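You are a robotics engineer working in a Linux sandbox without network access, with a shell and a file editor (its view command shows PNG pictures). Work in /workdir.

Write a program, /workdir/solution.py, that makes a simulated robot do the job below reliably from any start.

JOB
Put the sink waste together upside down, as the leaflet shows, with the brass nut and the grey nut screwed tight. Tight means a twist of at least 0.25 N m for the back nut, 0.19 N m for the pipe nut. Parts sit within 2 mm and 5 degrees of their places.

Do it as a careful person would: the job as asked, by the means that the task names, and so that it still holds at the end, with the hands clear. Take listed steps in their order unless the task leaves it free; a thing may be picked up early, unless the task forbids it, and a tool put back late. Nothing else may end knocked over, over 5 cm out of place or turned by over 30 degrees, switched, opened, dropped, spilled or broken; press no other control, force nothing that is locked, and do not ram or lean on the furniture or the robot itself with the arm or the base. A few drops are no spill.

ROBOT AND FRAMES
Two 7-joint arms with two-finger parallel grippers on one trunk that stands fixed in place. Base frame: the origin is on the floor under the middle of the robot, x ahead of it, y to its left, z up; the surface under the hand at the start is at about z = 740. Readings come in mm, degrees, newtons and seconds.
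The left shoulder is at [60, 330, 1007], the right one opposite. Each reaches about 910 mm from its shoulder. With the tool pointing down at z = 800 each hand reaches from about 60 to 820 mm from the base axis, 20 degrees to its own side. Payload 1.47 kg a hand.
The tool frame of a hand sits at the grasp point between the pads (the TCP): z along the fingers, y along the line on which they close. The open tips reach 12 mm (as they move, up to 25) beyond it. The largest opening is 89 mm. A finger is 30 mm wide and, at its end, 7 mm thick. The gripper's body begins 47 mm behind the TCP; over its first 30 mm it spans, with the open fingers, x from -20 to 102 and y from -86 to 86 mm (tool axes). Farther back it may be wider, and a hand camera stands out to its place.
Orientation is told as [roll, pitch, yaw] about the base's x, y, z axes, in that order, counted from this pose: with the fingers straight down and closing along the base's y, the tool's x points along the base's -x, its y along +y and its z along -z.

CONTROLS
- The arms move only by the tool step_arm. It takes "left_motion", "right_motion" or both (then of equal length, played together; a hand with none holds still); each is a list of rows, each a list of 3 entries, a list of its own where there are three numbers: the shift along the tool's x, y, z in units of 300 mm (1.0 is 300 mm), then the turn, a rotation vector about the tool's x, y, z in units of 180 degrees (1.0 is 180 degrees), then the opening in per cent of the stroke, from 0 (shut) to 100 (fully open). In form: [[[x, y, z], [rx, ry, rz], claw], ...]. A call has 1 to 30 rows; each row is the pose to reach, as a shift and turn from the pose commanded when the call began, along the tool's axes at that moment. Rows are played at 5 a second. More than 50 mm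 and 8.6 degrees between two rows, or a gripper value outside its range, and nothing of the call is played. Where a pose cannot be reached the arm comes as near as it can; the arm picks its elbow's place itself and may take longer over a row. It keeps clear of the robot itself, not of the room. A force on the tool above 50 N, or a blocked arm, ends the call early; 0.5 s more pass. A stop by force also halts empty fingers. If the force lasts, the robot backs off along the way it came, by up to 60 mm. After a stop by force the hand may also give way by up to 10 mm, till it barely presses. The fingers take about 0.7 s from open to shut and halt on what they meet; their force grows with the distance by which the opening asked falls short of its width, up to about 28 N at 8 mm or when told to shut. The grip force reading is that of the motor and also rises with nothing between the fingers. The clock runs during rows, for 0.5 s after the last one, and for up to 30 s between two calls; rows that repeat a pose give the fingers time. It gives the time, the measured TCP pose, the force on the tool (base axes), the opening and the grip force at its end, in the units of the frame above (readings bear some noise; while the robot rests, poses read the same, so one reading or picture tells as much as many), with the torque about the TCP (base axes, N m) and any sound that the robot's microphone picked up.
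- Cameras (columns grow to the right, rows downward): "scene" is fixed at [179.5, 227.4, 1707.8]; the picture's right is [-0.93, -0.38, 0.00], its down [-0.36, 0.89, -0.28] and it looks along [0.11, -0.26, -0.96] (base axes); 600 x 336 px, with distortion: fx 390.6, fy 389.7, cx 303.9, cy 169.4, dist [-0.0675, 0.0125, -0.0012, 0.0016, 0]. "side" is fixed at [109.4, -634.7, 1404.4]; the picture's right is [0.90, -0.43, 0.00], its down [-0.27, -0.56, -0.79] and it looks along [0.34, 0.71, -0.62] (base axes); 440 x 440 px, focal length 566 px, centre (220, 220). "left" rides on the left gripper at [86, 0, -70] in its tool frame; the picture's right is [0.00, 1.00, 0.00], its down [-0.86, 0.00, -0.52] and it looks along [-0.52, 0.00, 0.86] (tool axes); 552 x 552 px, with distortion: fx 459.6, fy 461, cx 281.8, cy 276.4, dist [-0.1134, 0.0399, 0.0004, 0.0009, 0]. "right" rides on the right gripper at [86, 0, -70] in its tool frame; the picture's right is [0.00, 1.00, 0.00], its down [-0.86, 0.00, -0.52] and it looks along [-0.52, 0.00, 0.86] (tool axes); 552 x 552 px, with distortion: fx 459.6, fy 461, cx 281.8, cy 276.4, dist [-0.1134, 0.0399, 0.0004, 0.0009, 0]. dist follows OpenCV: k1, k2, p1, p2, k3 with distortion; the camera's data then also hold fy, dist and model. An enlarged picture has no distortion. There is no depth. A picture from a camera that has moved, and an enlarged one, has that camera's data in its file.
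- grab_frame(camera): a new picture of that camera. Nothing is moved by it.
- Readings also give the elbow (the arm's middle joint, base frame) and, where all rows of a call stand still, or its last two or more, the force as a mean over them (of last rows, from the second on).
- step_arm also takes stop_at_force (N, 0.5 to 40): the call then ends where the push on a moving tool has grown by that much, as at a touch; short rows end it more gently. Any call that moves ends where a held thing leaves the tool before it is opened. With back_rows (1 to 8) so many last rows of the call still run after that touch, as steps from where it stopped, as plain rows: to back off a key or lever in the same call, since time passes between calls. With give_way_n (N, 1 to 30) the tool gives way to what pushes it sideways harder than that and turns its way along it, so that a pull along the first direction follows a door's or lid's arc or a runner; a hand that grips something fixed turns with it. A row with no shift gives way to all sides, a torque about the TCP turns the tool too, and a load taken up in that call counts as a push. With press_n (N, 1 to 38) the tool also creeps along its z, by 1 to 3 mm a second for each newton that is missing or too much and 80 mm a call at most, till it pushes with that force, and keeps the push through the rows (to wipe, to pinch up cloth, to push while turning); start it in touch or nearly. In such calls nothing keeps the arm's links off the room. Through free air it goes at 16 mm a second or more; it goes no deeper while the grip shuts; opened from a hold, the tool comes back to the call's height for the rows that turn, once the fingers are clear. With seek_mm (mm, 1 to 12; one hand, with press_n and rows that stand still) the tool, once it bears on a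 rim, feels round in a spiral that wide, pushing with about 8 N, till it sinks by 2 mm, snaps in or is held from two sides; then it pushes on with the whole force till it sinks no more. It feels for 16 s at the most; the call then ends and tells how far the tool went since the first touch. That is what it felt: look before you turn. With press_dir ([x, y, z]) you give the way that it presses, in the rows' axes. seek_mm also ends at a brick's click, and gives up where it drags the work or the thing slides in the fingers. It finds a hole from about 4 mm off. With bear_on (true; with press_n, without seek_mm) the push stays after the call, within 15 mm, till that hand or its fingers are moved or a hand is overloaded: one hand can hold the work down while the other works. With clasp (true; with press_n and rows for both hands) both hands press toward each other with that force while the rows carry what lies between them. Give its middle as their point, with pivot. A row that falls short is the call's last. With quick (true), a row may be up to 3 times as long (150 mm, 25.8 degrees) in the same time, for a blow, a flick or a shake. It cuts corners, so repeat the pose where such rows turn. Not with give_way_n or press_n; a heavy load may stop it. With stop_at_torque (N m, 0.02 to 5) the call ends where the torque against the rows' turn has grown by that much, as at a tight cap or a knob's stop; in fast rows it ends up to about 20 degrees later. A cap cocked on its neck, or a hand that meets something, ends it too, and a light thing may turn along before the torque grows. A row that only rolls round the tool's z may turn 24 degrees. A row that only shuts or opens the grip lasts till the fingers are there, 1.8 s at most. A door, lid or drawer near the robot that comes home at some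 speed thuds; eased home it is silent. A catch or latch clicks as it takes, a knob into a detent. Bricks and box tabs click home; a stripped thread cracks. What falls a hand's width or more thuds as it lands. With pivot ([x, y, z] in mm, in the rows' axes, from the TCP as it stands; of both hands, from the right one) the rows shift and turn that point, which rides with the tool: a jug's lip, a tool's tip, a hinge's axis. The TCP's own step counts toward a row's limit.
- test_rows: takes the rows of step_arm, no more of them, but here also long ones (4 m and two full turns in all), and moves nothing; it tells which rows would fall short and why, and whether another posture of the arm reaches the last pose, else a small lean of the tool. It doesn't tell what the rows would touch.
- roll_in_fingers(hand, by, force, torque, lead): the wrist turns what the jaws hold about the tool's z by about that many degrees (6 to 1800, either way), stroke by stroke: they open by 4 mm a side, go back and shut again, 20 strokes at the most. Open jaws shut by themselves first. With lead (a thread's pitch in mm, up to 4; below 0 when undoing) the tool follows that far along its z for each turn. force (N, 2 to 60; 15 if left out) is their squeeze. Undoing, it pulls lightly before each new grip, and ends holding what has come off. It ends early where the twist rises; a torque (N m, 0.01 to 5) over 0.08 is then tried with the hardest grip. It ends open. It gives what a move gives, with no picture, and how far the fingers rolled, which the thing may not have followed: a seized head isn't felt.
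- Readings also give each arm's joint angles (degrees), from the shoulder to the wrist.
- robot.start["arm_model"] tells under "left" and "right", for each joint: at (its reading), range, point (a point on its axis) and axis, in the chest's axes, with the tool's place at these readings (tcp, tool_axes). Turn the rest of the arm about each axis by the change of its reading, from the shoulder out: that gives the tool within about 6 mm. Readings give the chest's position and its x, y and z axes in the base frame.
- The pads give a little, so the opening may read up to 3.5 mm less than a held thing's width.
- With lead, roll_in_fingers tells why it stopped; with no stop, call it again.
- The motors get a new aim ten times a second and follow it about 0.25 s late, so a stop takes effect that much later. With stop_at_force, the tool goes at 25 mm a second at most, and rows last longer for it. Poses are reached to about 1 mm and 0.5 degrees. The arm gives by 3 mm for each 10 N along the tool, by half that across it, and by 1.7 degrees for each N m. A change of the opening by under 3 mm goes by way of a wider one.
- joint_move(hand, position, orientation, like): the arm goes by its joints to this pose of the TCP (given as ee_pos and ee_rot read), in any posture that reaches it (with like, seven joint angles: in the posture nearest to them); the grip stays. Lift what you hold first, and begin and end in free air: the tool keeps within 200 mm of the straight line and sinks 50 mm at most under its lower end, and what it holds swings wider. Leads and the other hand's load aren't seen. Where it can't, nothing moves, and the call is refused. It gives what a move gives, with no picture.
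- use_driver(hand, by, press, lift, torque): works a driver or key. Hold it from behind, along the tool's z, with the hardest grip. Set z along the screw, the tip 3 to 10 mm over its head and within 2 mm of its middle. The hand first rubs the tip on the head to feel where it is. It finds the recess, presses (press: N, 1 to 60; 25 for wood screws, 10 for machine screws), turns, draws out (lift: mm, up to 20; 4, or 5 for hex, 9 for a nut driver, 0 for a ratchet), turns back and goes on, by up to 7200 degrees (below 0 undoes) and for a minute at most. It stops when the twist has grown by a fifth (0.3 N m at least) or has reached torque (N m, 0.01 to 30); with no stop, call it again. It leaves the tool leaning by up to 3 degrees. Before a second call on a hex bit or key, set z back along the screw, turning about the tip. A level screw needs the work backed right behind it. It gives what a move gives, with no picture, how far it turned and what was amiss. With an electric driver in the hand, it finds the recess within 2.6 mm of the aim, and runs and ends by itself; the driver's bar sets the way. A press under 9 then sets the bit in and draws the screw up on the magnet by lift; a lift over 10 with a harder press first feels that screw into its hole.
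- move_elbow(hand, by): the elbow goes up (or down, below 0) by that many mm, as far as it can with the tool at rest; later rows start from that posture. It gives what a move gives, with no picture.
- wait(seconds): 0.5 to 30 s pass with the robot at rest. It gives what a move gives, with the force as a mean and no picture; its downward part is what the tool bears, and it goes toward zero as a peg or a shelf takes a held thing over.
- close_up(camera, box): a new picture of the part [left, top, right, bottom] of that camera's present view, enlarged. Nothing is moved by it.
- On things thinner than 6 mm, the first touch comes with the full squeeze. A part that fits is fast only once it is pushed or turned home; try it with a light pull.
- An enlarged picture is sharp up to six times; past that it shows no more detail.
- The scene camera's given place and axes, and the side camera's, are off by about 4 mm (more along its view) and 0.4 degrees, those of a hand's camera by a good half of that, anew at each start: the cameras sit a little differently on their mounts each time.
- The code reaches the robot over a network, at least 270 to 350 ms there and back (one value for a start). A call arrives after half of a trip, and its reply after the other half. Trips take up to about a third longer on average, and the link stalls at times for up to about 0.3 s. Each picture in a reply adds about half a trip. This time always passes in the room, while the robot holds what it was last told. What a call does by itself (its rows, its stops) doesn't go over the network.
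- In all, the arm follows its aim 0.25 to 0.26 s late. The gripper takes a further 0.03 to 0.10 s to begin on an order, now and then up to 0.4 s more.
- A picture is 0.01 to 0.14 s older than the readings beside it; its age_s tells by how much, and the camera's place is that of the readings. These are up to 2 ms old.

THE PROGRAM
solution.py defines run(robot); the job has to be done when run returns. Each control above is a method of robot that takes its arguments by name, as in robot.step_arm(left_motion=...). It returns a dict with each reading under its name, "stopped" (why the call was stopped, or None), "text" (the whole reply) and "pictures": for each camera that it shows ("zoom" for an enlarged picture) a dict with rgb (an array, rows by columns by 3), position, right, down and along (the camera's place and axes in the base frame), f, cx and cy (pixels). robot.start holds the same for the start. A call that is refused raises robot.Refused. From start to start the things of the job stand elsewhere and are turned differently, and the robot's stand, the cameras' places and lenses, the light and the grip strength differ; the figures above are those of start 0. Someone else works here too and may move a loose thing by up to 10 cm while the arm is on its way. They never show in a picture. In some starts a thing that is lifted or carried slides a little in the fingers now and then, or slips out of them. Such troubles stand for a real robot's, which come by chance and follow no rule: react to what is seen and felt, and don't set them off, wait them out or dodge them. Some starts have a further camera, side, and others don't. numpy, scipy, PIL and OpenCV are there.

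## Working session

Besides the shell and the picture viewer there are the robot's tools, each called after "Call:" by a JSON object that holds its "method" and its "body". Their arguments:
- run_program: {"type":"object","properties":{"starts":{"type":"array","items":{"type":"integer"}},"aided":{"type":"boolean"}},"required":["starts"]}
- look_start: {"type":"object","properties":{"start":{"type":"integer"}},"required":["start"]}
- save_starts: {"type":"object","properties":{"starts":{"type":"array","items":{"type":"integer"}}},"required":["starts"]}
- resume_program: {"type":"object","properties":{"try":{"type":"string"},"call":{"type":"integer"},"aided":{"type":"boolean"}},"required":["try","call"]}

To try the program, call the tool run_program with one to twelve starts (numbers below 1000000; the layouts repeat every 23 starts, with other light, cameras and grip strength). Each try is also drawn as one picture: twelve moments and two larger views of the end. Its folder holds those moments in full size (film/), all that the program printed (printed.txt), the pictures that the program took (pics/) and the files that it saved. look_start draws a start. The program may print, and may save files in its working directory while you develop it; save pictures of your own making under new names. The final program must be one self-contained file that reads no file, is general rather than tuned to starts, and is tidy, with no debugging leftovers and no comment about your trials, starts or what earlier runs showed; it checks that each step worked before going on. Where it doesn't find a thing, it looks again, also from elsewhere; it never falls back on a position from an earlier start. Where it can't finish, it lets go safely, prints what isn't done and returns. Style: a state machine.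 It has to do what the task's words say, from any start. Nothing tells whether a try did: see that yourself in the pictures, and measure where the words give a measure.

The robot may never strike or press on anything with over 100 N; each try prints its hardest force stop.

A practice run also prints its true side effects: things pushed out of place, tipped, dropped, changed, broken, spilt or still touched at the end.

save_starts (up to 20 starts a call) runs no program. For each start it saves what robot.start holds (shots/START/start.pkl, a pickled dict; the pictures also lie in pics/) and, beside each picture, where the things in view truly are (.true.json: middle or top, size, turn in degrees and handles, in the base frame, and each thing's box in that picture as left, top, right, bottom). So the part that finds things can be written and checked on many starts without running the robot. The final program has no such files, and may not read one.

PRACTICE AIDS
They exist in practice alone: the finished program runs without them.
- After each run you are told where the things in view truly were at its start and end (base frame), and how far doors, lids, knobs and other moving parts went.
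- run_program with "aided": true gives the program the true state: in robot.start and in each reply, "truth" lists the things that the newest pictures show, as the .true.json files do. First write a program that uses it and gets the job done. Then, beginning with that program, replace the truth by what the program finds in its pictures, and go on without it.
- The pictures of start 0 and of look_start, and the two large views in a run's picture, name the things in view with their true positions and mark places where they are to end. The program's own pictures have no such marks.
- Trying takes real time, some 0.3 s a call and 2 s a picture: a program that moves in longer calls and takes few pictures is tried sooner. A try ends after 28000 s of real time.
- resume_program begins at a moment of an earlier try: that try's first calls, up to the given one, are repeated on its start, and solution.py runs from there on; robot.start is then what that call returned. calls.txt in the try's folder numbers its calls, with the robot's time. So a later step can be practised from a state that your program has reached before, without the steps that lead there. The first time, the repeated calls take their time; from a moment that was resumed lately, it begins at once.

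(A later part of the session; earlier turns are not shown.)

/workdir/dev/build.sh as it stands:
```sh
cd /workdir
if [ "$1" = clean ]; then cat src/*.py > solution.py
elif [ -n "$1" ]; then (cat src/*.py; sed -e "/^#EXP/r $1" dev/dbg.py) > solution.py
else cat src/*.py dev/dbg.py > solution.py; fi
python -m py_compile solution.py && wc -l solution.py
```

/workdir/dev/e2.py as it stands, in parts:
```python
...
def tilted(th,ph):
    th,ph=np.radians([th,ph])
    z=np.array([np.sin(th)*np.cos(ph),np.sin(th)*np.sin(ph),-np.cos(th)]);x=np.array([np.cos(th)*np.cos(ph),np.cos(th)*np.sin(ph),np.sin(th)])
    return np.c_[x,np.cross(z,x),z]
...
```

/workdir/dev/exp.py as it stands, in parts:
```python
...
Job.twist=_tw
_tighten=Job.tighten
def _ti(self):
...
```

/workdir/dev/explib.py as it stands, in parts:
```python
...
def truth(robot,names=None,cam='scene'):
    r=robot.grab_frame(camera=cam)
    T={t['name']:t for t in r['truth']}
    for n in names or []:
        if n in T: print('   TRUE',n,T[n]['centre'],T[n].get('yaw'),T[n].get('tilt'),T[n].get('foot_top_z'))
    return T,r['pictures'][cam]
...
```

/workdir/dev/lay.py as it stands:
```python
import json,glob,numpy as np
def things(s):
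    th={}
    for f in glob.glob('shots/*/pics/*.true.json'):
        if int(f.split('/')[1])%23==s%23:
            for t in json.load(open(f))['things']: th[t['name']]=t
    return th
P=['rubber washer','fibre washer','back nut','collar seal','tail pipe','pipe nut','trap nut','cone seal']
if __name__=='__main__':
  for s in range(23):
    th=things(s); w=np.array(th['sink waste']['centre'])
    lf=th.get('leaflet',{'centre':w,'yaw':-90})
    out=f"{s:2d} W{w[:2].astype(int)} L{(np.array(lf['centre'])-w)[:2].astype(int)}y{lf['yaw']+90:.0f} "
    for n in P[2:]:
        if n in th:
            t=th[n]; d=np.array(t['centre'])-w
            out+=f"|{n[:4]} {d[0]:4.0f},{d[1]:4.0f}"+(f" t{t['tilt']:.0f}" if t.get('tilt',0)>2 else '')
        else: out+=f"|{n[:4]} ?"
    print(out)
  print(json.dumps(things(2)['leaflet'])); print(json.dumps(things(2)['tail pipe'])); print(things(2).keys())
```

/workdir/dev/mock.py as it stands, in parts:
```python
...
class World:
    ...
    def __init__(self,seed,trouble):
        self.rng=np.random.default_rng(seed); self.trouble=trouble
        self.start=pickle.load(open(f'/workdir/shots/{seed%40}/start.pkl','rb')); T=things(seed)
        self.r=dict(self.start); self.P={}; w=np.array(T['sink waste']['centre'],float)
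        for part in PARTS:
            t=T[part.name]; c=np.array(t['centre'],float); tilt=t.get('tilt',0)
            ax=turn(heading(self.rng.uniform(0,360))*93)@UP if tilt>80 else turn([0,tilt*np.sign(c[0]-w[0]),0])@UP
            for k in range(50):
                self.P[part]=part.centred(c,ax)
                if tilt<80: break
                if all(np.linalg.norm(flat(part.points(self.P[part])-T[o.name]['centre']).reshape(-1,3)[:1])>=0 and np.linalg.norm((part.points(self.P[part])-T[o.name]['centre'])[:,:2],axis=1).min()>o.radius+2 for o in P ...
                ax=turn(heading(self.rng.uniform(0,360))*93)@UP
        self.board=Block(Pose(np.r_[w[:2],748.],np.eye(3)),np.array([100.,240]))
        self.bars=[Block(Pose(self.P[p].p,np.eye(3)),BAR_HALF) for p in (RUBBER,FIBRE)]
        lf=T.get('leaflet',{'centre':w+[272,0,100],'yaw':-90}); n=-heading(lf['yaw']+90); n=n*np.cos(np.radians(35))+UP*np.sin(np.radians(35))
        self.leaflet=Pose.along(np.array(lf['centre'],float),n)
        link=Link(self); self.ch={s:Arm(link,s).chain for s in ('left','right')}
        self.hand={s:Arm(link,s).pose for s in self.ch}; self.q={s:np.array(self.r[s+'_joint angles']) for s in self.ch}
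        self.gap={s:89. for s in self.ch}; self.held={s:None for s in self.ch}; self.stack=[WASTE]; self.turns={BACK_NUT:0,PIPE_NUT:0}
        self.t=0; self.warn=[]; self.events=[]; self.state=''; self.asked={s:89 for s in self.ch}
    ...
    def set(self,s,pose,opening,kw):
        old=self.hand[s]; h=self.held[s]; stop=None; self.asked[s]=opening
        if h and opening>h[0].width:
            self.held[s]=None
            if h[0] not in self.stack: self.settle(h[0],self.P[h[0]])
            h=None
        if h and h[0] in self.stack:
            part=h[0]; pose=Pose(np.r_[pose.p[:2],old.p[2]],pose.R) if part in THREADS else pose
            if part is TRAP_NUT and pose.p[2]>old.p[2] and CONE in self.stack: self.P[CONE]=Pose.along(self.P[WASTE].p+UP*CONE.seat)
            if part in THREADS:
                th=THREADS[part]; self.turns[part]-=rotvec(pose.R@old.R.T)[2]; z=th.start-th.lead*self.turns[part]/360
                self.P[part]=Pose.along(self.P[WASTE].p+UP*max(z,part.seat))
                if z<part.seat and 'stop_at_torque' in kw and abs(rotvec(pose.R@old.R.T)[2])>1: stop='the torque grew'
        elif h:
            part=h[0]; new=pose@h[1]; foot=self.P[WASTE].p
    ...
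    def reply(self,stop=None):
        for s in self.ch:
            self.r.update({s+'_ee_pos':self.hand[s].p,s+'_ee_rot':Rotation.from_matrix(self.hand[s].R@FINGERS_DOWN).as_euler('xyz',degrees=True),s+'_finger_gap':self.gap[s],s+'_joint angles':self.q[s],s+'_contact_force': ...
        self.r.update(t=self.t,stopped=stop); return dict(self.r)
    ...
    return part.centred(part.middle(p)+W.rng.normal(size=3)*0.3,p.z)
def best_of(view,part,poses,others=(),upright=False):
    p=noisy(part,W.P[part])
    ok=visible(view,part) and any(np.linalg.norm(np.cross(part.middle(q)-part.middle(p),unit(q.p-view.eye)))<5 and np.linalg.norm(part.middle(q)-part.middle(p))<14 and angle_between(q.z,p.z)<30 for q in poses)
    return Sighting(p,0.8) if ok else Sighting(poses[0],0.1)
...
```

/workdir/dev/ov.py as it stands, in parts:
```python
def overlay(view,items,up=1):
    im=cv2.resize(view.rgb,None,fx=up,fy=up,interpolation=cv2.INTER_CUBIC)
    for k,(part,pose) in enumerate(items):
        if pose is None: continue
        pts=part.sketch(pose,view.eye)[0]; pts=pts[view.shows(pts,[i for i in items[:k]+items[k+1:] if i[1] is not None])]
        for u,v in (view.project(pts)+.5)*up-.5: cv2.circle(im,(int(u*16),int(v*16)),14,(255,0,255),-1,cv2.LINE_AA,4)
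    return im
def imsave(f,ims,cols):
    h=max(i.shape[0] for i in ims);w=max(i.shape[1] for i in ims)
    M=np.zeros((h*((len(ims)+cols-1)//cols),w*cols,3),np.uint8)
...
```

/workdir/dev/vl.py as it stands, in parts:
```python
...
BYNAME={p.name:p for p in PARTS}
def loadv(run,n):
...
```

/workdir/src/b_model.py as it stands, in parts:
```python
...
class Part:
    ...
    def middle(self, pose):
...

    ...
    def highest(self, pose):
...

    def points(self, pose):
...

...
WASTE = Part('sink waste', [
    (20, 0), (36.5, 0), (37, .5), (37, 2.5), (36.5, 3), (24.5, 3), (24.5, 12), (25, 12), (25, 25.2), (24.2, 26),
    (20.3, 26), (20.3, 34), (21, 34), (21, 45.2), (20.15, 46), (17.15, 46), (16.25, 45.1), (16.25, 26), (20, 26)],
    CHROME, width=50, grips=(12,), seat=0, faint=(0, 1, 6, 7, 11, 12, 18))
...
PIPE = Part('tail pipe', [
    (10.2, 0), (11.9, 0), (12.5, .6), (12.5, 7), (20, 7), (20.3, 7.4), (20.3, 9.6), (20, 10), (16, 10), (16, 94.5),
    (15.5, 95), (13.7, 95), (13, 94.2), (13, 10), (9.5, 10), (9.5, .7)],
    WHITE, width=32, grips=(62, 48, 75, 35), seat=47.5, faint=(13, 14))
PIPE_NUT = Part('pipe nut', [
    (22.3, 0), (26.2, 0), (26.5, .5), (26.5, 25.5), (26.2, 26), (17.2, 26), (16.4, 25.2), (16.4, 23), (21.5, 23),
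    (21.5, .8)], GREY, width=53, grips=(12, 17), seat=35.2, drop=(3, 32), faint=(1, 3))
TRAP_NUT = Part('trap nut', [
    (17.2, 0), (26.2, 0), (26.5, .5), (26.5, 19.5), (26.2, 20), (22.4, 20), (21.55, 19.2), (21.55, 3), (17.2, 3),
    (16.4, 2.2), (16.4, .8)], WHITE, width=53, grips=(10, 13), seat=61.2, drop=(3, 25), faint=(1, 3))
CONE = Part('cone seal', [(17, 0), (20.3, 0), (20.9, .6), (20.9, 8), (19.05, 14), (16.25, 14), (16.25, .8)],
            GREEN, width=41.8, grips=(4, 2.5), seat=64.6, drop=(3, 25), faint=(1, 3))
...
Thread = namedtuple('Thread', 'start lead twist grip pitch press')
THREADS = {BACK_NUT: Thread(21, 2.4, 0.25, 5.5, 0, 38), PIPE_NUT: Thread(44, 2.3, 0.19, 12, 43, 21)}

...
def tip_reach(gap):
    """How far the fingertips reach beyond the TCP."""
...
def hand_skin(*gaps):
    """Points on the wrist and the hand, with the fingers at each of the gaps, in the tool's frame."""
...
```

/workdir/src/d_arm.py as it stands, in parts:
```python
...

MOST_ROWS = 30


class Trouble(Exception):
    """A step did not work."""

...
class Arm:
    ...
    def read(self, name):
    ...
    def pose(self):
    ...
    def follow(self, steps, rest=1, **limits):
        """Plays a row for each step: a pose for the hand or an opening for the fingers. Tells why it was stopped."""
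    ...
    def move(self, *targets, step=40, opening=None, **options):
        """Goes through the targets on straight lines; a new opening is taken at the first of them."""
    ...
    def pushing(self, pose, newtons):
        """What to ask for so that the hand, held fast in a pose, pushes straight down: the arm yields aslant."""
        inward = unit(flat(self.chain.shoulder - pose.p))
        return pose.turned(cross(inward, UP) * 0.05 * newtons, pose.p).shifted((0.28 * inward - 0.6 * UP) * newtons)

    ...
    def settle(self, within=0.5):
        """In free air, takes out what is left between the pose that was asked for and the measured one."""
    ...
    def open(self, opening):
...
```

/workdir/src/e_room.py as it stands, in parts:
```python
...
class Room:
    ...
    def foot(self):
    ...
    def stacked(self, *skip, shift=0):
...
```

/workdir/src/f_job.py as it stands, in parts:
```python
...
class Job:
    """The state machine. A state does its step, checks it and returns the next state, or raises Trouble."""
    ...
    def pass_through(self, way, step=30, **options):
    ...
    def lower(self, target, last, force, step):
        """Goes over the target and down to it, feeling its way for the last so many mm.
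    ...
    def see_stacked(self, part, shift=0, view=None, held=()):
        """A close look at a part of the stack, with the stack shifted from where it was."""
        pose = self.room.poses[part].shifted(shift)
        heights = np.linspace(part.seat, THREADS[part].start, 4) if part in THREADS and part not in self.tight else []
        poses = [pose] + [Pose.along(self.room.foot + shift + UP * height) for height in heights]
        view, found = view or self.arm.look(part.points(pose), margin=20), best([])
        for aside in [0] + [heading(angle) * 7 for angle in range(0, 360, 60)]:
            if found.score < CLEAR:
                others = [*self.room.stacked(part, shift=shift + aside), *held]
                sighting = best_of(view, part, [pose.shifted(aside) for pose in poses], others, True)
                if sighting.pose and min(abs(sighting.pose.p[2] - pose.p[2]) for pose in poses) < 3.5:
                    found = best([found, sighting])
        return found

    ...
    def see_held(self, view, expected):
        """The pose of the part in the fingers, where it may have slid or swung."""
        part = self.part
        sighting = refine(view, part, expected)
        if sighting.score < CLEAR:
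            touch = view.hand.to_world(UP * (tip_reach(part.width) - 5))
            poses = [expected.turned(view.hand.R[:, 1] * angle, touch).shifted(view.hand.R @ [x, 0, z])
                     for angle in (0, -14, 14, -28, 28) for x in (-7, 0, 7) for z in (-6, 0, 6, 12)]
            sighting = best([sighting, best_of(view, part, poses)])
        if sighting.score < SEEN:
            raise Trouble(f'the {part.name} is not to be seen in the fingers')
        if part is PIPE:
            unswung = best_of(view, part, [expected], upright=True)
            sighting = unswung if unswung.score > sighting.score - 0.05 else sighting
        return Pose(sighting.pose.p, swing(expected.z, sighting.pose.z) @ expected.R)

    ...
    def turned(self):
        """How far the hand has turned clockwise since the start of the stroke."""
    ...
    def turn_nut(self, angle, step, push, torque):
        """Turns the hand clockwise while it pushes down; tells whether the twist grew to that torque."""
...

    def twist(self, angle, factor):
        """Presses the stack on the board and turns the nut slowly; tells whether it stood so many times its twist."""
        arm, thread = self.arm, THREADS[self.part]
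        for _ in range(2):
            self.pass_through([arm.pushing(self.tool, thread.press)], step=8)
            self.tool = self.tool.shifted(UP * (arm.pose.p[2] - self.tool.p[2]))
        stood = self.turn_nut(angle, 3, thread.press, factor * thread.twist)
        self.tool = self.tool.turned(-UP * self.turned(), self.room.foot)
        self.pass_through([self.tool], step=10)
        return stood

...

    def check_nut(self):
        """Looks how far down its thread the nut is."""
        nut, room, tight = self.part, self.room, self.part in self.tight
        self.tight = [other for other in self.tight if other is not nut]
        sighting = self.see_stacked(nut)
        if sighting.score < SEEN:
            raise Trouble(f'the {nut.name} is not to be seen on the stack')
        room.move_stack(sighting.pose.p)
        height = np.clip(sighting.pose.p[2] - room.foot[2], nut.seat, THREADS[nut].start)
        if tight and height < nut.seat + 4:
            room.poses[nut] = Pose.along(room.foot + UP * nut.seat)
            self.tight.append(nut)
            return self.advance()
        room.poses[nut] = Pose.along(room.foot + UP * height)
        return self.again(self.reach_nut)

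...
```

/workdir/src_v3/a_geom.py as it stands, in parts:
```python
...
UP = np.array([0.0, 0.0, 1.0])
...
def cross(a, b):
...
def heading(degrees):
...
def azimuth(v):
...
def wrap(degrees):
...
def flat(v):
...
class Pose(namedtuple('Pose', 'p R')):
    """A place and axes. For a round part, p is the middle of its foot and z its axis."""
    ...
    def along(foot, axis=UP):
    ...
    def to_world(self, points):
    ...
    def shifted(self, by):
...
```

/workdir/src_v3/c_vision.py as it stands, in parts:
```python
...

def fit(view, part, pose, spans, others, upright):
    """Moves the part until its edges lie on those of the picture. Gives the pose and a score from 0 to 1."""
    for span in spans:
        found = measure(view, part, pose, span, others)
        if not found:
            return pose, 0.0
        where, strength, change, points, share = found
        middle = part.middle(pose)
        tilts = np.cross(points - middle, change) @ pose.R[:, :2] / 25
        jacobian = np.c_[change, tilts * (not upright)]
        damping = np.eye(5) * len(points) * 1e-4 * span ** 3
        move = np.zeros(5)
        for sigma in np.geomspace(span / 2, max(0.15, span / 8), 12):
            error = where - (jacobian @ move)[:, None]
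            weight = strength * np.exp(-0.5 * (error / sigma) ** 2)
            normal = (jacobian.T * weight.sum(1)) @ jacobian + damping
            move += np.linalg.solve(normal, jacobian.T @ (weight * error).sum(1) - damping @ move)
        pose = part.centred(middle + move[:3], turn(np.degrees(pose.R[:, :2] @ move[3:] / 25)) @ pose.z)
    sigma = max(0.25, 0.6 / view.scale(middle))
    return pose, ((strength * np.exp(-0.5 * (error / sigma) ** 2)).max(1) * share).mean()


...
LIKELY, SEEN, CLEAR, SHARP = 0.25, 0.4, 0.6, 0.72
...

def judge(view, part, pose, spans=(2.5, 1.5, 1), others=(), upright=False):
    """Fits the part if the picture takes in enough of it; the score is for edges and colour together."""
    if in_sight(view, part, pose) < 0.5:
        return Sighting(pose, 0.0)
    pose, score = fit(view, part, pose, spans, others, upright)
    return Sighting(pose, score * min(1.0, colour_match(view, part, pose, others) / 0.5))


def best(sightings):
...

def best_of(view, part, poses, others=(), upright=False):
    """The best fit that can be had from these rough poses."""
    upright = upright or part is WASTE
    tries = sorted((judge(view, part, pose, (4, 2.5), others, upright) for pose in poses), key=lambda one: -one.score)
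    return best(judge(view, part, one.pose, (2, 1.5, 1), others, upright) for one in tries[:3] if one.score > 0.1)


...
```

```bash
cd /workdir; cp -r src src_v4; python - <<'E'
import re
p='src/c_vision.py'; s=open(p).read()
s=s.replace('''def fit(view, part, pose, spans, others, upright):
    """Moves the part until its edges lie on those of the picture. Gives the pose and a score from 0 to 1."""''','''# What a fit may change: the place on the level, the height as well, or the tilt as well.
SLIDING, RISING, TILTING = 2, 3, 5


def fit(view, part, pose, spans, others, freedom):
    """Moves the part until its edges lie on those of the picture. Gives the pose and a score from 0 to 1."""''')
s=s.replace("jacobian = np.c_[change, tilts * (not upright)]","jacobian = np.c_[change, tilts] * (np.arange(5) < freedom)")
s=s.replace("def judge(view, part, pose, spans=(2.5, 1.5, 1), others=(), upright=False):","def judge(view, part, pose, spans, others, freedom):")
s=s.replace("pose, score = fit(view, part, pose, spans, others, upright)","pose, score = fit(view, part, pose, spans, others, freedom)")
s=s.replace('''def best_of(view, part, poses, others=(), upright=False):
    """The best fit that can be had from these rough poses."""
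    upright = upright or part is WASTE
    tries = sorted((judge(view, part, pose, (4, 2.5), others, upright) for pose in poses), key=lambda one: -one.score)
    return best(judge(view, part, one.pose, (2, 1.5, 1), others, upright) for one in tries[:3] if one.score > 0.1)''','''def best_of(view, part, poses, others=(), freedom=TILTING):
    """The best fit that can be had from these rough poses."""
    freedom = min(freedom, RISING) if part is WASTE else freedom
    tries = sorted((judge(view, part, pose, (4, 2.5), others, freedom) for pose in poses), key=lambda one: -one.score)
    return best(judge(view, part, one.pose, (2, 1.5, 1), others, freedom) for one in tries[:3] if one.score > 0.1)''')
open(p,'w').write(s)
E
cat > dev/t10.py <<'E'
exec(open('/workdir/dev/vl.py').read())
import re,collections
from multiprocessing import Pool
def one(run):
    out=[]; state=None
    for l in open(f'/workdir/runs/{run}/printed.txt'):
        m=re.match(r'STATE (\w+) (.*) t',l)
        if m: state=m.group(1); part=m.group(2); done=set()
        m=re.match(r'\s+SEE v(\d+) (sink waste|collar seal|tail pipe) ',l)
        if m and state in('align','reach_nut') and m.group(2)!=part and m.group(1) not in done:
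            done.add(m.group(1)); v=loadv(run,int(m.group(1))); P=BYNAME[m.group(2)]
            f=[f for f in v.fits if f[0]==P.name][0]; others=[(BYNAME[n],Pose(*q)) for n,q in f[2]]; init=Pose(*f[3][0])
            if P.name not in v.truth: continue
            t=np.array(v.truth[P.name]['centre'],float); t[2]=748+P.seat+P.height/2
            r=[]
            for fr in (3,2):
                s=best_of(v,P,[init],others,fr)
                r.append(np.r_[(P.middle(s.pose)-t) if s.pose else [9,9,9],s.score])
            out.append((run,m.group(1),state,P.name,r))
    return out
import os
runs=sorted(os.path.basename(d) for d in glob.glob('/workdir/runs/027_*')+glob.glob('/workdir/runs/032_*') if os.path.isdir(d))
R=sum(Pool(2).map(one,runs),[])
G=collections.defaultdict(list)
for run,n,state,name,r in R:
    G[state,name].append(r)
    if max(np.abs(r[0][:2]).max(),np.abs(r[1][:2]).max())>1.6 or abs(r[0][2])>3 or r[1][3]<0.55: print(run,n,state,name,r[0][:3],'%.2f'%r[0][3],r[1][:3],'%.2f'%r[1][3])
np.set_printoptions(precision=2)
for k,r in G.items():
    r=np.array(r); r=r[np.abs(r[:,:,:2]).max((1,2))<3]; print(k,len(r),'free',np.sqrt((r[:,0]**2).mean(0)),'fixed',np.sqrt((r[:,1]**2).mean(0)))
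E
export OMP_NUM_THREADS=1; time python dev/t10.py
```

```text
027_start75 58 align sink waste [-3.5 -3.5 -5.8] 0.41 [-4.1 -1.4 -0.2] 0.36
027_start75 59 align sink waste [-0.8 -7.  -6.9] 0.46 [-0.2 -4.8 -0.2] 0.45
027_start75 60 align sink waste [ 0.7 -6.6 -4.3] 0.47 [ 0.8 -5.8 -0.2] 0.46
027_start75 66 align collar seal [ 0.2 -0.3  0.1] 0.89 [ 1.1 -1.9 -0.2] 0.66
027_start80 77 align sink waste [-4.9  3.2 -4.1] 0.39 [-4.   1.8  0.4] 0.37
027_start83 63 align sink waste [ 0.7 -5.6 -5.2] 0.43 [ 0.3 -4.7  0. ] 0.42
027_start83 64 align sink waste [ 3.7 -7.  -4.8] 0.48 [ 3.3 -6.1  0. ] 0.46
027_start83 65 align sink waste [ 4.1 -6.8 -4. ] 0.49 [ 3.9 -6.2  0. ] 0.47
027_start85 98 reach_nut sink waste [ 1.4 -1.5 -1.9] 0.37 [ 0.5 -0.4 -0.3] 0.36
027_start85 102 reach_nut sink waste [ 2.2 -0.  -1.1] 0.38 [ 2.2  0.7 -0.3] 0.37
027_start85 106 reach_nut sink waste [-1.7  0.5  1.7] 0.44 [-1.3  1.1 -0.3] 0.43
027_start85 112 reach_nut sink waste [-0.9 -2.1 -5.9] 0.40 [-1.3 -0.3 -0.3] 0.37
027_start86 48 align sink waste [ 0.  -0.5  0.7] 0.71 [ 0.1 -1.9 -0.9] 0.58
027_start86 98 reach_nut sink waste [-1.6  0.2  1.6] 0.53 [-0.1  0.  -0.9] 0.46
027_start86 102 reach_nut sink waste [ 0.5 -1.4 -0.5] 0.51 [ 0.7 -1.3 -0.9] 0.51
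027_start89 46 align sink waste [-3.7 -1.8 -6.4] 0.43 [-3.1 -0.2  0. ] 0.39
027_start89 47 align sink waste [-4.5 -4.3 -3.7] 0.43 [-3.4 -3.1  0. ] 0.40
027_start95 41 align sink waste [-0.6 -0.1  1. ] 0.72 [-1.3 -0.6 -1.1] 0.54
027_start95 47 align sink waste [-0.4 -0.   1. ] 0.73 [-1.3 -1.  -1.1] 0.50
027_start95 49 reach_nut sink waste [ 0.4 -0.2  0.8] 0.74 [ 0.7 -0.8 -1.1] 0.55
027_start95 61 reach_nut sink waste [-0.3 -0.   1.1] 0.70 [-1.1 -0.2 -1.1] 0.53
032_start89 65 align collar seal [0.6 0.6 7.2] 0.71 [ 0.8  0.2 -0.3] 0.79
032_start89 68 align collar seal [1.  0.6 6.9] 0.66 [ 0.9  0.1 -0.3] 0.76
032_start89 76 reach_nut tail pipe [-0.8 -0.6  1.3] 0.84 [-0.7 -0.6 -0.3] 0.51
032_start89 82 reach_nut tail pipe [-0.7 -0.   1.3] 0.84 [-0.6 -0.  -0.3] 0.51
('align', 'sink waste') 55 free [0.55 0.43 0.44 0.73] fixed [0.61 0.55 0.42 0.7 ]
('reach_nut', 'sink waste') 63 free [0.63 0.54 0.97 0.7 ] fixed [0.66 0.47 0.49 0.66]
('align', 'collar seal') 17 free [0.54 0.34 2.46 0.74] fixed [0.6  0.58 0.22 0.72]
('align', 'tail pipe') 25 free [0.49 0.56 0.83 0.77] fixed [0.47 0.54 0.26 0.73]
('reach_nut', 'tail pipe') 13 free [0.44 0.51 0.85 0.85] fixed [0.44 0.52 0.25 0.71]
real	0m26.839s
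user	0m43.552s
sys	0m0.688s
```

```bash
cd /workdir; python - <<'E'
p='src/f_job.py'; s=open(p).read()
def rep(a,b):
    global s
    assert s.count(a)==1,(s.count(a),a); s=s.replace(a,b)
rep('''        for aside in [0] + [heading(angle) * 7 for angle in range(0, 360, 60)]:
            if found.score < CLEAR:
                others = [*self.room.stacked(part, shift=shift + aside), *held]
                sighting = best_of(view, part, [pose.shifted(aside) for pose in poses], others, True)
''','''        for aside, freedom in product([0] + [heading(angle) * 7 for angle in range(0, 360, 60)], (RISING, SLIDING)):
            if found.score < CLEAR:
                others = [*self.room.stacked(part, shift=shift + aside), *held]
                sighting = best_of(view, part, [pose.shifted(aside) for pose in poses], others, freedom)
''')
rep("best_of(view, part, [expected], upright=True)","best_of(view, part, [expected], freedom=RISING)")
a=s.index("    def twist(self, angle, factor):"); b=s.index("    def check_nut(self):")
s=s[:a]+'''    def tread(self):
        """Sets the fingertips on top of the pipe nut, beside the pipe: they would slide down its sides."""
        arm, axes, gap = self.arm, self.tool.R, PIPE.width + 5
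        top = self.room.foot + UP * (PIPE_NUT.seat + PIPE_NUT.height)
        top = Pose(top - axes @ [-15, 0, tip_reach(gap)], axes)
        arm.follow([self.tool, self.tool, PIPE_NUT.opening, top.shifted(UP * 9), top.shifted(UP * 9), gap], 2)
        arm.settle(1)
        if not 2 < self.lower(top.shifted(-UP * 5), 10, force=5, step=2) < 9:
            raise Trouble('the fingertips do not land on the pipe nut')
        self.tool = top.shifted(UP * (arm.pose.p[2] - top.p[2]))

    def bear_down(self):
        """Presses the stack on the board, so that the waste does not turn along. Gives the push that this takes."""
        arm, wanted = self.arm, THREADS[self.part].press
        push = 0.85 * wanted
        for _ in range(4):
            arm.move(arm.pushing(self.tool, push), step=8)
            sunk, felt = self.tool.p[2] - arm.pose.p[2], arm.read('contact_force')[2]
            self.tool = self.tool.shifted(-UP * sunk)
            if abs(felt - wanted) < 2.5:
                break
            push = min(push + (wanted - felt - 2 * sunk), 1.6 * wanted)
        return push - sunk / YIELD_DOWN

    def twist(self, angle, factor):
        """Turns the pressed nut slowly, and tells whether it stood so many times its twist."""
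        stood = self.turn_nut(angle, 3, self.bear_down(), factor * THREADS[self.part].twist)
        self.tool = self.tool.turned(-UP * self.turned(), self.room.foot)
        self.arm.move(self.tool, step=10)
        return stood

    def tighten(self):
        """Turns the nut hard, and then tries whether it stands its twist."""
        if self.part is PIPE_NUT:
            self.tread()
        self.twist(min(self.sweep - 15, 30), 2)
        if self.twist(15, 1.25):
            self.tight.append(self.part)
        self.arm.move(self.tool, self.tool.shifted(UP * 3), opening=self.part.opening)
        return self.check

'''+s[b:]
open(p,'w').write(s)
p='src/d_arm.py'; s=open(p).read()
rep("MOST_ROWS = 30\n","MOST_ROWS = 30\n\n# How a hand gives to each newton from below: up and outward in mm, and by tilting in degrees.\nYIELD_DOWN, YIELD_INWARD, YIELD_TILT = 0.6, 0.28, 0.05\n")
rep('''        return pose.turned(cross(inward, UP) * 0.05 * newtons, pose.p).shifted((0.28 * inward - 0.6 * UP) * newtons)''','''        tilted = pose.turned(cross(inward, UP) * YIELD_TILT * newtons, pose.p)
        return tilted.shifted((YIELD_INWARD * inward - YIELD_DOWN * UP) * newtons)''')
open(p,'w').write(s)
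p='src/b_model.py'; s=open(p).read()
rep("5.5, 0, 38), PIPE_NUT: Thread(44, 2.3, 0.19, 12, 43, 21)}","5.5, 0, 39), PIPE_NUT: Thread(44, 2.3, 0.19, 12, 43, 35)}")
open(p,'w').write(s)
E
```

```text
(no output)
```

```bash
cd /workdir; python - <<'E'
p='src/f_job.py'; s=open(p).read()
a=s.index("        push = 0.85 * wanted\n"); b=s.index("    def twist(self, angle, factor):")
s=s[:a]+'''        push = 0.85 * wanted
        for _ in range(4):
            self.pass_through([arm.pushing(self.tool, push)], step=8)
            sunk, felt = self.tool.p[2] - arm.pose.p[2], arm.read('contact_force')[2]
            self.tool, push = self.tool.shifted(-UP * sunk), push - sunk / YIELD_DOWN
            if abs(felt - wanted) < 2:
                break
            push = min(push * wanted / max(felt, 0.7 * wanted), 1.7 * wanted)
        return push

'''+s[b:]
open(p,'w').write(s)
p='dev/exp.py'; s=open(p).read()
s=s[:s.index("_tighten=Job.tighten")]
open(p,'w').write(s)
E
cat dev/exp.py; sh dev/build.sh dev/exp.py; python dev/lint.py; grep -n "give_way\|def follow" src/*.py | head
```

```text
def _rel(job,tag):
    job.link.robot.grab_frame(camera=job.arm.side); T=_D['truth']; n=T.get(job.part.name); w=T.get('sink waste')
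    print('    REL',tag,job.part.name,n and (n['yaw'],n['centre']),w and w['yaw'],T.get('tail pipe',{}).get('yaw'),'rel',n and w and wrap(w['yaw']-n['yaw']),flush=True)
_twist=Job.twist
def _tw(self,angle,factor):
    if factor>1.4: _rel(self,'start')
    r=_twist(self,angle,factor); _rel(self,f'factor {factor} reached {r}'); return r
Job.twist=_tw
1757 solution.py
UNDEFINED self in top
UNDEFINED pose in top
unused globals ['run']
unknown attributes ['R', '_replace', 'p', 'pitch', 'score']
unused attributes ['__getattr__', '__init__', '__matmul__', 'g', 'way']
long lines [223, 526, 1023, 1025, 1039, 1054, 1089, 1342, 1695, 1702, 1708, 1718, 1719, 1727, 1729, 1746]
src/d_arm.py:115:    def follow(self, steps, rest=1, **limits):
```

```bash
cd /workdir; python - <<'E'
p='dev/mock.py'; s=open(p).read()
def rep(a,b):
    global s
    assert s.count(a)==1,(s.count(a),a); s=s.replace(a,b)
rep("np.linalg.norm(flat(part.points(self.P[part])-T[o.name]['centre']).reshape(-1,3)[:1])>=0 and ","")
a=s.index("        if h and h[0] in self.stack:"); b=s.index("        elif h:\n")
s=s[:a]+'''        self.force=0; foot=self.P[WASTE].p; nut=h[0] if h and h[0] in self.stack and h[0] in THREADS else None; touch=old.p[2]
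        if not h and PIPE_NUT in self.stack and self.gap[s]<45 and np.linalg.norm(flat(old.p-foot))<15:
            pts=old.to_world(hand_skin(round(self.gap[s]))); touch=old.p[2]+PIPE_NUT.highest(self.P[PIPE_NUT])-pts[:,2].min()
            if pose.p[2]<touch:
                nut=PIPE_NUT
                if 'stop_at_force' in kw: stop='the force changed'
        if nut:
            spin=wrap(azimuth(pose.R[:,1])-azimuth(old.R[:,1])); self.force=max(touch-pose.p[2],0)/0.7
            th=THREADS[nut]; self.turns[nut]-=spin; z=max(th.start-th.lead*self.turns[nut]/360,nut.seat); dz=foot[2]+z-self.P[nut].p[2]
            pose=old.turned(UP*spin,foot).shifted(UP*(touch-old.p[2]+dz))
            self.P[nut]=Pose.along(foot+UP*z)
            if z<=nut.seat and 'stop_at_torque' in kw and abs(spin)>1: stop='the torque grew'
        elif h and h[0] in self.stack:
            if h[0] is TRAP_NUT and pose.p[2]>old.p[2] and CONE in self.stack: self.P[CONE]=Pose.along(self.P[WASTE].p+UP*CONE.seat)
'''+s[b:]
rep("s+'_contact_force':np.zeros(3)","s+'_contact_force':UP*getattr(self,'force',0)")
rep("def best_of(view,part,poses,others=(),upright=False):","def best_of(view,part,poses,others=(),freedom=5):")
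open(p,'w').write(s)
E
export OMP_NUM_THREADS=1; time python dev/mock.py 0:6
```

```text
== 0 L0 ok t623 cpu58 approaches 8 setdowns 0  
== 1 L1 ok t611 cpu51 approaches 9 setdowns 0  
== 2 L2 ok t677 cpu56 approaches 10 setdowns 1  [('set_down', 'left hand in the floor'), ('set_down', 'tail pipe let go 15 high')]
     Setback: the stack is not where it was
     Setback: the stack is not where it was
     Setback: the stack is not where it was
== 3 L3 ok t616 cpu55 approaches 8 setdowns 0  
== 4 L4 ok t620 cpu46 approaches 8 setdowns 0  
== 5 L5 ok t610 cpu50 approaches 8 setdowns 0  
real	2m44.336s
user	5m8.688s
sys	0m0.634s
```

```bash
cd /workdir; sed -i 's/^CAP=.*/CAP=1150/' dev/dbg.py; sh dev/build.sh dev/exp.py; export OMP_NUM_THREADS=1; mkdir -p /tmp/m; cp -r src /tmp/m/; (nice python dev/mock.py -v 2 > /tmp/m/v2.txt 2>&1; nice python dev/mock.py -t drop,move,wedge 0:12 > /tmp/m/a.txt 2>&1) &
```

```text
1757 solution.py
```

Call:
{"method": "run_program", "body": {"starts": [96,97,98,99,100,101,102,103,104,105,106,107], "aided": true}}

```text
start 96: the program ran to its end; ended at 565 s after 260 calls; force stops 0; side effects: none; picture: runs/033_start96/film.png
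truly, at the start (base frame, mm): rubber washer middle [430.0, 175.0, 758.0], turned -90.0 degrees; fibre washer middle [335.0, 175.0, 758.0], turned -90.0 degrees; collar seal middle [283.0, -49.0, 755.0], turned 109.0 degrees; tail pipe middle [464.0, -54.0, 795.0], turned 36.0 degrees; trap nut middle [468.0, -202.0, 758.0], turned -66.0 degrees; cone seal middle [351.0, -162.0, 755.0], turned -26.0 degrees; back nut middle [425.0, 87.0, 755.0], turned -90.0 degrees; pipe nut middle [262.0, -176.0, 758.0], turned 13.0 degrees; sink waste middle [380.0, -10.0, 771.0], turned -90.0 degrees; linen tray middle [480.0, -390.0, 763.0], turned -90.0 degrees; teal cloth middle [383.0, 334.0, 758.0]; parts board middle [380.0, -10.0, 748.0], turned -90.0 degrees; leaflet middle [660.0, -45.0, 873.0], turned -95.0 degrees; orange towel middle [624.0, 346.0, 760.0]; divider middle [390.0, -550.0, 774.0], turned 0.0 degrees
truly, at the end (base frame, mm): rubber washer middle [430.0, 175.0, 758.0], turned -90.0 degrees; fibre washer middle [335.0, 175.0, 758.0], turned -90.0 degrees; collar seal middle [283.0, -49.0, 755.0], turned 109.0 degrees; tail pipe middle [464.0, -54.0, 795.0], turned 36.0 degrees; trap nut middle [468.0, -202.0, 758.0], turned -66.0 degrees; cone seal middle [351.0, -162.0, 755.0], turned -26.0 degrees; back nut middle [425.0, 87.0, 755.0], turned -90.0 degrees; pipe nut middle [262.0, -176.0, 758.0], turned 13.0 degrees; divider middle [390.0, -550.0, 774.0], turned 0.0 degrees; divider middle [390.0, -595.0, 774.0], turned 0.0 degrees; divider middle [390.0, -640.0, 774.0], turned 0.0 degrees; slotted block middle [390.0, -595.0, 749.0], turned 0.0 degrees; teal cloth middle [383.0, 334.0, 758.0]; linen tray middle [480.0, -390.0, 763.0], turned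 -90.0 degrees
                                                                                                                                                                                                                                                                                                                                                                                                                                                                                                                                                                                                                                                                                                                                                                                                                                                                                                                                                                                                                                                                                                                                                                                                                                                                                                                                                                                                                                                                                                                                                                                                                                                                                                                                                                                                                                                                                                                                                                                                                                                                                                                                                                                                                                                                                                                                                                                                                                                                                 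                                                                                      
END t 565.2 stack 1 tight 0

start 97: the program ran to its end; ended at 870 s after 326 calls; force stops 0; side effects: none; picture: runs/033_start97/film.png
truly, at the start (base frame, mm): rubber washer middle [430.0, 175.0, 758.0], turned -90.0 degrees; fibre washer middle [335.0, 175.0, 758.0], turned -90.0 degrees; collar seal middle [296.0, 6.0, 755.0], turned -117.0 degrees; tail pipe middle [229.0, -109.0, 787.0], turned -88.0 degrees; trap nut middle [416.0, -185.0, 758.0], turned 88.0 degrees; cone seal middle [269.0, -198.0, 752.0], turned 151.0 degrees; back nut middle [380.0, 85.0, 755.0], turned 16.0 degrees; pipe nut middle [484.0, -97.0, 760.0], turned 145.0 degrees; teal cloth middle [383.0, 334.0, 758.0]; orange towel middle [624.0, 346.0, 760.0]; leaflet middle [643.0, -41.0, 873.0], turned -88.0 degrees; linen tray middle [480.0, -390.0, 763.0], turned -90.0 degrees; sink waste middle [380.0, -10.0, 771.0], turned -90.0 degrees; parts board middle [380.0, -10.0, 748.0], turned -90.0 degrees; divider middle [390.0, -550.0, 774.0], turned 0.0 degrees
truly, at the end (base frame, mm): rubber washer middle [385.0, -12.0, 753.0], turned -155.0 degrees; fibre washer middle [385.0, -12.0, 758.0], turned -156.0 degrees; collar seal middle [385.0, -12.0, 794.0], turned -153.0 degrees; tail pipe middle [385.0, -12.0, 843.0], turned -72.0 degrees; trap nut middle [386.0, -12.0, 819.0], turned 104.0 degrees; cone seal middle [384.0, -12.0, 820.0], turned -120.0 degrees; back nut middle [385.0, -11.0, 767.0], turned -24.0 degrees; pipe nut middle [385.0, -11.0, 796.0], turned 146.0 degrees; divider middle [390.0, -550.0, 774.0], turned 0.0 degrees; divider middle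 [390.0, -595.0, 774.0], turned 0.0 degrees; divider middle [390.0, -640.0, 774.0], turned 0.0 degrees; slotted block middle [390.0, -595.0, 749.0], turned 0.0 degrees; teal cloth middle [383.0, 334.0, 758.0]; linen tray middle [480.0, -390.0, 763.0], turned -90.0 degrees
                                                                                                                                                                                                                                                                                                                                                                                                                                                                                                                                                                                                                                                                                                                                                                                                                                                                                                                                                                                                                                                                                                                                                                                                                                                                                                                                                                                                                                                                                                                                                                                                                                                                                                                                                                                                                                                                                                                                                                                                                                                                                                                                                                                                               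                                                                                                                                                                                                                                                                                                                                                        
END t 869.5 stack 9 tight 2

start 98: the program ran to its end; ended at 836 s after 320 calls; force stops 0; side effects: none; picture: runs/033_start98/film.png
truly, at the start (base frame, mm): rubber washer middle [430.0, 225.0, 758.0], turned -90.0 degrees; fibre washer middle [335.0, 225.0, 758.0], turned -90.0 degrees; collar seal middle [433.0, 140.0, 755.0], turned -100.0 degrees; tail pipe middle [524.0, -30.0, 758.0], turned 98.0 degrees; trap nut middle [393.0, -157.0, 758.0], turned -175.0 degrees; cone seal middle [310.0, -177.0, 755.0], turned -38.0 degrees; back nut middle [262.0, 55.0, 753.0], turned -46.0 degrees; pipe nut middle [305.0, -73.0, 761.0], turned -112.0 degrees; teal cloth middle [383.0, 384.0, 758.0]; orange towel middle [624.0, 396.0, 760.0]; sink waste middle [380.0, 40.0, 771.0], turned -90.0 degrees; parts board middle [380.0, 40.0, 748.0], turned -90.0 degrees; leaflet middle [665.0, 40.0, 873.0], turned -82.0 degrees; linen tray middle [480.0, -340.0, 763.0], turned -90.0 degrees
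truly, at the end (base frame, mm): rubber washer middle [382.0, 38.0, 753.0], turned 99.0 degrees; fibre washer middle [382.0, 39.0, 758.0], turned 83.0 degrees; collar seal middle [381.0, 39.0, 794.0], turned -173.0 degrees; tail pipe middle [381.0, 39.0, 843.0], turned -141.0 degrees; trap nut middle [381.0, 39.0, 819.0], turned -161.0 degrees; cone seal middle [381.0, 39.0, 820.0], turned -23.0 degrees; back nut middle [381.0, 39.0, 767.0], turned 164.0 degrees; pipe nut middle [381.0, 39.0, 796.0], turned 132.0 degrees; divider middle [390.0, -500.0, 774.0], turned 0.0 degrees; divider middle [390.0, -545.0, 774.0], turned 0.0 degrees; divider middle [390.0, -590.0, 774.0], turned 0.0 degrees; slotted block middle [390.0, -545.0, 749.0], turned 0.0 degrees; teal cloth middle [383.0, 384.0, 758.0]; linen tray middle [480.0, -340.0, 763.0], turned -90.0 degrees
                                                                                                                                                                                                                                                                                                                                                                                                                                                                                                                                                                                                                                                                                                                                                                                                                                                                                                                                                                                                                                                                                                                                                                                                                                                                                                                                                                                                                                                                                                                                                                                   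                                                                                                                                                                                                                                                                                                                                                                                                                                                                                                                                                                                                                                                                                                                                                                                                                                                                                                                                                                                    
END t 835.7 stack 9 tight 2

start 99: the program ran to its end; ended at 954 s after 380 calls; force stops 0; side effects: none; picture: runs/033_start99/film.png
truly, at the start (base frame, mm): rubber washer middle [480.0, 225.0, 758.0], turned -90.0 degrees; fibre washer middle [385.0, 225.0, 758.0], turned -90.0 degrees; collar seal middle [344.0, 125.0, 755.0], turned 178.0 degrees; tail pipe middle [268.0, -50.0, 758.0], turned 95.0 degrees; trap nut middle [522.0, -163.0, 758.0], turned 131.0 degrees; cone seal middle [433.0, -79.0, 755.0], turned -74.0 degrees; back nut middle [535.0, 93.0, 755.0], turned 177.0 degrees; pipe nut middle [308.0, -122.0, 757.0], turned -177.0 degrees; teal cloth middle [433.0, 384.0, 758.0]; sink waste middle [430.0, 40.0, 771.0], turned -90.0 degrees; parts board middle [430.0, 40.0, 748.0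], turned -90.0 degrees; orange towel middle [674.0, 396.0, 760.0]; leaflet middle [696.0, 17.0, 873.0], turned -93.0 degrees
truly, at the end (base frame, mm): rubber washer middle [433.0, 38.0, 753.0], turned -133.0 degrees; fibre washer middle [431.0, 38.0, 758.0], turned -179.0 degrees; collar seal middle [432.0, 38.0, 794.0], turned 139.0 degrees; tail pipe middle [432.0, 38.0, 843.0], turned 152.0 degrees; trap nut middle [433.0, 38.0, 819.0], turned 146.0 degrees; cone seal middle [433.0, 37.0, 820.0], turned -73.0 degrees; back nut middle [432.0, 38.0, 767.0], turned 99.0 degrees; pipe nut middle [432.0, 38.0, 796.0], turned -138.0 degrees; divider middle [440.0, -500.0, 774.0], turned 0.0 degrees; divider middle [440.0, -545.0, 774.0], turned 0.0 degrees; divider middle [440.0, -590.0, 774.0], turned 0.0 degrees; slotted block middle [440.0, -545.0, 749.0], turned 0.0 degrees; teal cloth middle [433.0, 384.0, 758.0]; linen tray middle [530.0, -340.0, 763.0], turned -90.0 degrees
                                                                                                                                                                                                                                                                                                                                                                                                                                                                                                                                                                                                                                                                                                                                                                                                                                                                                                                                                                                                                                                                                                                                                                                                                                                                                                                                                                                                                                                    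                                                                                                                                                                                                                                                                                                                                                                                                                                                                                                                                                                                                                                                                                                                                                                                                                                                                                                                                                                                                                                                                                                                   
END t 953.8 stack 9 tight 2

start 100: the program ran to its end; ended at 794 s after 290 calls; force stops 0; side effects: none; picture: runs/033_start100/film.png
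truly, at the start (base frame, mm): rubber washer middle [580.0, 125.0, 758.0], turned -90.0 degrees; fibre washer middle [485.0, 125.0, 758.0], turned -90.0 degrees; collar seal middle [410.0, -95.0, 748.0], turned 102.0 degrees; tail pipe middle [392.0, -256.0, 787.0], turned 144.0 degrees; trap nut middle [615.0, -163.0, 758.0], turned 151.0 degrees; cone seal middle [405.0, -182.0, 747.0], turned 146.0 degrees; back nut middle [624.0, -47.0, 755.0], turned 72.0 degrees; pipe nut middle [396.0, 21.0, 753.0], turned -51.0 degrees; teal cloth middle [533.0, 284.0, 758.0]; sink waste middle [530.0, -60.0, 771.0], turned -90.0 degrees; parts board middle [530.0, -60.0, 748.0], turned -90.0 degrees; linen tray middle [630.0, -440.0, 763.0], turned -90.0 degrees; orange towel middle [774.0, 296.0, 760.0]
truly, at the end (base frame, mm): rubber washer middle [528.0, -62.0, 753.0], turned 155.0 degrees; fibre washer middle [528.0, -61.0, 758.0], turned -160.0 degrees; collar seal middle [528.0, -62.0, 794.0], turned 50.0 degrees; tail pipe middle [529.0, -62.0, 843.0], turned 140.0 degrees; trap nut middle [529.0, -61.0, 819.0], turned 167.0 degrees; cone seal middle [529.0, -62.0, 820.0], turned 175.0 degrees; back nut middle [528.0, -61.0, 767.0], turned -34.0 degrees; pipe nut middle [528.0, -61.0, 796.0], turned -127.0 degrees; divider middle [540.0, -600.0, 774.0], turned 0.0 degrees; divider middle [540.0, -645.0, 774.0], turned 0.0 degrees; divider middle [540.0, -690.0, 774.0], turned 0.0 degrees; slotted block middle [540.0, -645.0, 749.0], turned 0.0 degrees
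                                                                                                                                                                                                                                                                                                                                                                                                                                                                                                                                                                                                                                                                                                                                                                                                                                                                                                                                                                                                                                                                                                                                                                                                                                                                                                                                                                                                                                                                                                                                                                                                                                                                                                                                                                                                                                                                                                                                                                                                                                                                                                                                                                                                                                                                                                                                                                                                                                                                                                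                                                                       
END t 794.0 stack 9 tight 2

start 101: the program ran to its end; ended at 794 s after 307 calls; force stops 0; side effects: none; picture: runs/033_start101/film.png
truly, at the start (base frame, mm): rubber washer middle [430.0, 175.0, 758.0], turned -90.0 degrees; fibre washer middle [335.0, 175.0, 758.0], turned -90.0 degrees; collar seal middle [302.0, 83.0, 755.0], turned 29.0 degrees; tail pipe middle [364.0, -143.0, 795.0], turned 138.0 degrees; trap nut middle [454.0, -222.0, 758.0], turned 103.0 degrees; cone seal middle [364.0, -210.0, 755.0], turned 5.0 degrees; back nut middle [293.0, -47.0, 755.0], turned 93.0 degrees; pipe nut middle [275.0, -171.0, 760.0], turned -117.0 degrees; sink waste middle [380.0, -10.0, 771.0], turned -90.0 degrees; linen tray middle [480.0, -390.0, 763.0], turned -90.0 degrees; parts board middle [380.0, -10.0, 748.0], turned -90.0 degrees; teal cloth middle [383.0, 334.0, 758.0]; leaflet middle [675.0, -12.0, 873.0], turned -103.0 degrees; orange towel middle [624.0, 346.0, 760.0]; divider middle [390.0, -550.0, 774.0], turned 0.0 degrees
truly, at the end (base frame, mm): rubber washer middle [380.0, -8.0, 753.0], turned -164.0 degrees; fibre washer middle [380.0, -7.0, 758.0], turned -127.0 degrees; collar seal middle [379.0, -7.0, 794.0], turned -6.0 degrees; tail pipe middle [379.0, -7.0, 843.0], turned 151.0 degrees; trap nut middle [379.0, -7.0, 819.0], turned 75.0 degrees; cone seal middle [379.0, -8.0, 820.0], turned -19.0 degrees; back nut middle [379.0, -7.0, 767.0], turned 74.0 degrees; pipe nut middle [379.0, -7.0, 796.0], turned -80.0 degrees; divider middle [390.0, -550.0, 774.0], turned 0.0 degrees; divider middle [390.0, -595.0, 774.0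], turned 0.0 degrees; divider middle [390.0, -640.0, 774.0], turned 0.0 degrees; slotted block middle [390.0, -595.0, 749.0], turned 0.0 degrees; teal cloth middle [383.0, 334.0, 758.0]; linen tray middle [480.0, -390.0, 763.0], turned -90.0 degrees
                                                                                                                                                                                                                                                                                                                                                                                                                                                                                                                                                                                                                                                                                                                                                                                                                                                                                                                                                                                                                                                                                                                                                                                                                                                                                                                                                                                                                                                                                                                                                                                                                                                                                                                                                                                                                                                                                                                                                                                                                                                                                                                                                                                                                                     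                                                                                                                                                                                                                                                                                                                                  
END t 793.9 stack 9 tight 2

start 102: the program ran to its end; ended at 768 s after 295 calls; force stops 1, the hardest at 50 N; side effects: none; picture: runs/033_start102/film.png
truly, at the start (base frame, mm): rubber washer middle [480.0, 175.0, 758.0], turned -90.0 degrees; fibre washer middle [385.0, 175.0, 758.0], turned -90.0 degrees; collar seal middle [535.0, 54.0, 754.0], turned 39.0 degrees; tail pipe middle [276.0, -164.0, 758.0], turned -87.0 degrees; trap nut middle [425.0, -203.0, 758.0], turned 81.0 degrees; cone seal middle [322.0, 13.0, 753.0], turned -40.0 degrees; back nut middle [509.0, -115.0, 755.0], turned 69.0 degrees; pipe nut middle [508.0, -233.0, 761.0], turned -174.0 degrees; teal cloth middle [433.0, 334.0, 758.0]; sink waste middle [430.0, -10.0, 771.0], turned -90.0 degrees; parts board middle [430.0, -10.0, 748.0], turned -90.0 degrees; orange towel middle [674.0, 346.0, 760.0]; leaflet middle [698.0, -31.0, 873.0], turned -92.0 degrees
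truly, at the end (base frame, mm): rubber washer middle [427.0, -6.0, 753.0], turned 154.0 degrees; fibre washer middle [428.0, -5.0, 758.0], turned -147.0 degrees; collar seal middle [428.0, -6.0, 794.0], turned -42.0 degrees; tail pipe middle [428.0, -6.0, 843.0], turned -137.0 degrees; trap nut middle [428.0, -5.0, 819.0], turned 124.0 degrees; cone seal middle [428.0, -6.0, 820.0], turned 2.0 degrees; back nut middle [427.0, -6.0, 767.0], turned 21.0 degrees; pipe nut middle [427.0, -6.0, 796.0], turned 109.0 degrees; divider middle [440.0, -550.0, 774.0], turned 0.0 degrees; divider middle [440.0, -595.0, 774.0], turned 0.0 degrees; divider middle [440.0, -640.0, 774.0], turned 0.0 degrees; slotted block middle [440.0, -595.0, 749.0], turned 0.0 degrees; teal cloth middle [433.0, 334.0, 758.0]; linen tray middle [530.0, -390.0, 763.0], turned -90.0 degrees
                                                                                                                                                                                                                                                                                                                                                                                                                                                                                                                                                                                                                                                                                                                                                                                                                                                                                                                                                                                                                                                                                                                                                                                                                                                                                                                                                                                                                                                                                                                                                                                     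                                                                                                                                                                                                                                                                                                                                                                                                                                                                                                                                                                                                                                                                                                                                                                                                                                                                                                                                                                                  
END t 767.9 stack 9 tight 2

start 103: the program ran to its end; ended at 795 s after 302 calls; force stops 1, the hardest at 50 N; side effects: none; picture: runs/033_start103/film.png
truly, at the start (base frame, mm): rubber washer middle [480.0, 225.0, 758.0], turned -90.0 degrees; fibre washer middle [385.0, 225.0, 758.0], turned -90.0 degrees; collar seal middle [306.0, 12.0, 747.0], turned -159.0 degrees; tail pipe middle [424.0, -131.0, 795.0], turned -29.0 degrees; trap nut middle [289.0, -93.0, 750.0], turned -171.0 degrees; cone seal middle [534.0, -167.0, 754.0], turned -173.0 degrees; back nut middle [475.0, 137.0, 755.0], turned -90.0 degrees; pipe nut middle [357.0, 143.0, 761.0], turned -13.0 degrees; teal cloth middle [433.0, 384.0, 758.0]; sink waste middle [430.0, 40.0, 771.0], turned -90.0 degrees; parts board middle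 [430.0, 40.0, 748.0], turned -90.0 degrees; linen tray middle [530.0, -340.0, 763.0], turned -90.0 degrees; orange towel middle [674.0, 396.0, 760.0]; leaflet middle [717.0, 24.0, 873.0], turned -84.0 degrees
truly, at the end (base frame, mm): rubber washer middle [433.0, 43.0, 753.0], turned 0.0 degrees; fibre washer middle [432.0, 42.0, 758.0], turned -1.0 degrees; collar seal middle [433.0, 42.0, 794.0], turned 166.0 degrees; tail pipe middle [433.0, 42.0, 843.0], turned -63.0 degrees; trap nut middle [432.0, 42.0, 819.0], turned -127.0 degrees; cone seal middle [433.0, 42.0, 820.0], turned -155.0 degrees; back nut middle [432.0, 42.0, 767.0], turned 23.0 degrees; pipe nut middle [432.0, 42.0, 796.0], turned -59.0 degrees; divider middle [440.0, -500.0, 774.0], turned 0.0 degrees; divider middle [440.0, -545.0, 774.0], turned 0.0 degrees; divider middle [440.0, -590.0, 774.0], turned 0.0 degrees; slotted block middle [440.0, -545.0, 749.0], turned 0.0 degrees; teal cloth middle [433.0, 384.0, 758.0]; linen tray middle [530.0, -340.0, 763.0], turned -90.0 degrees
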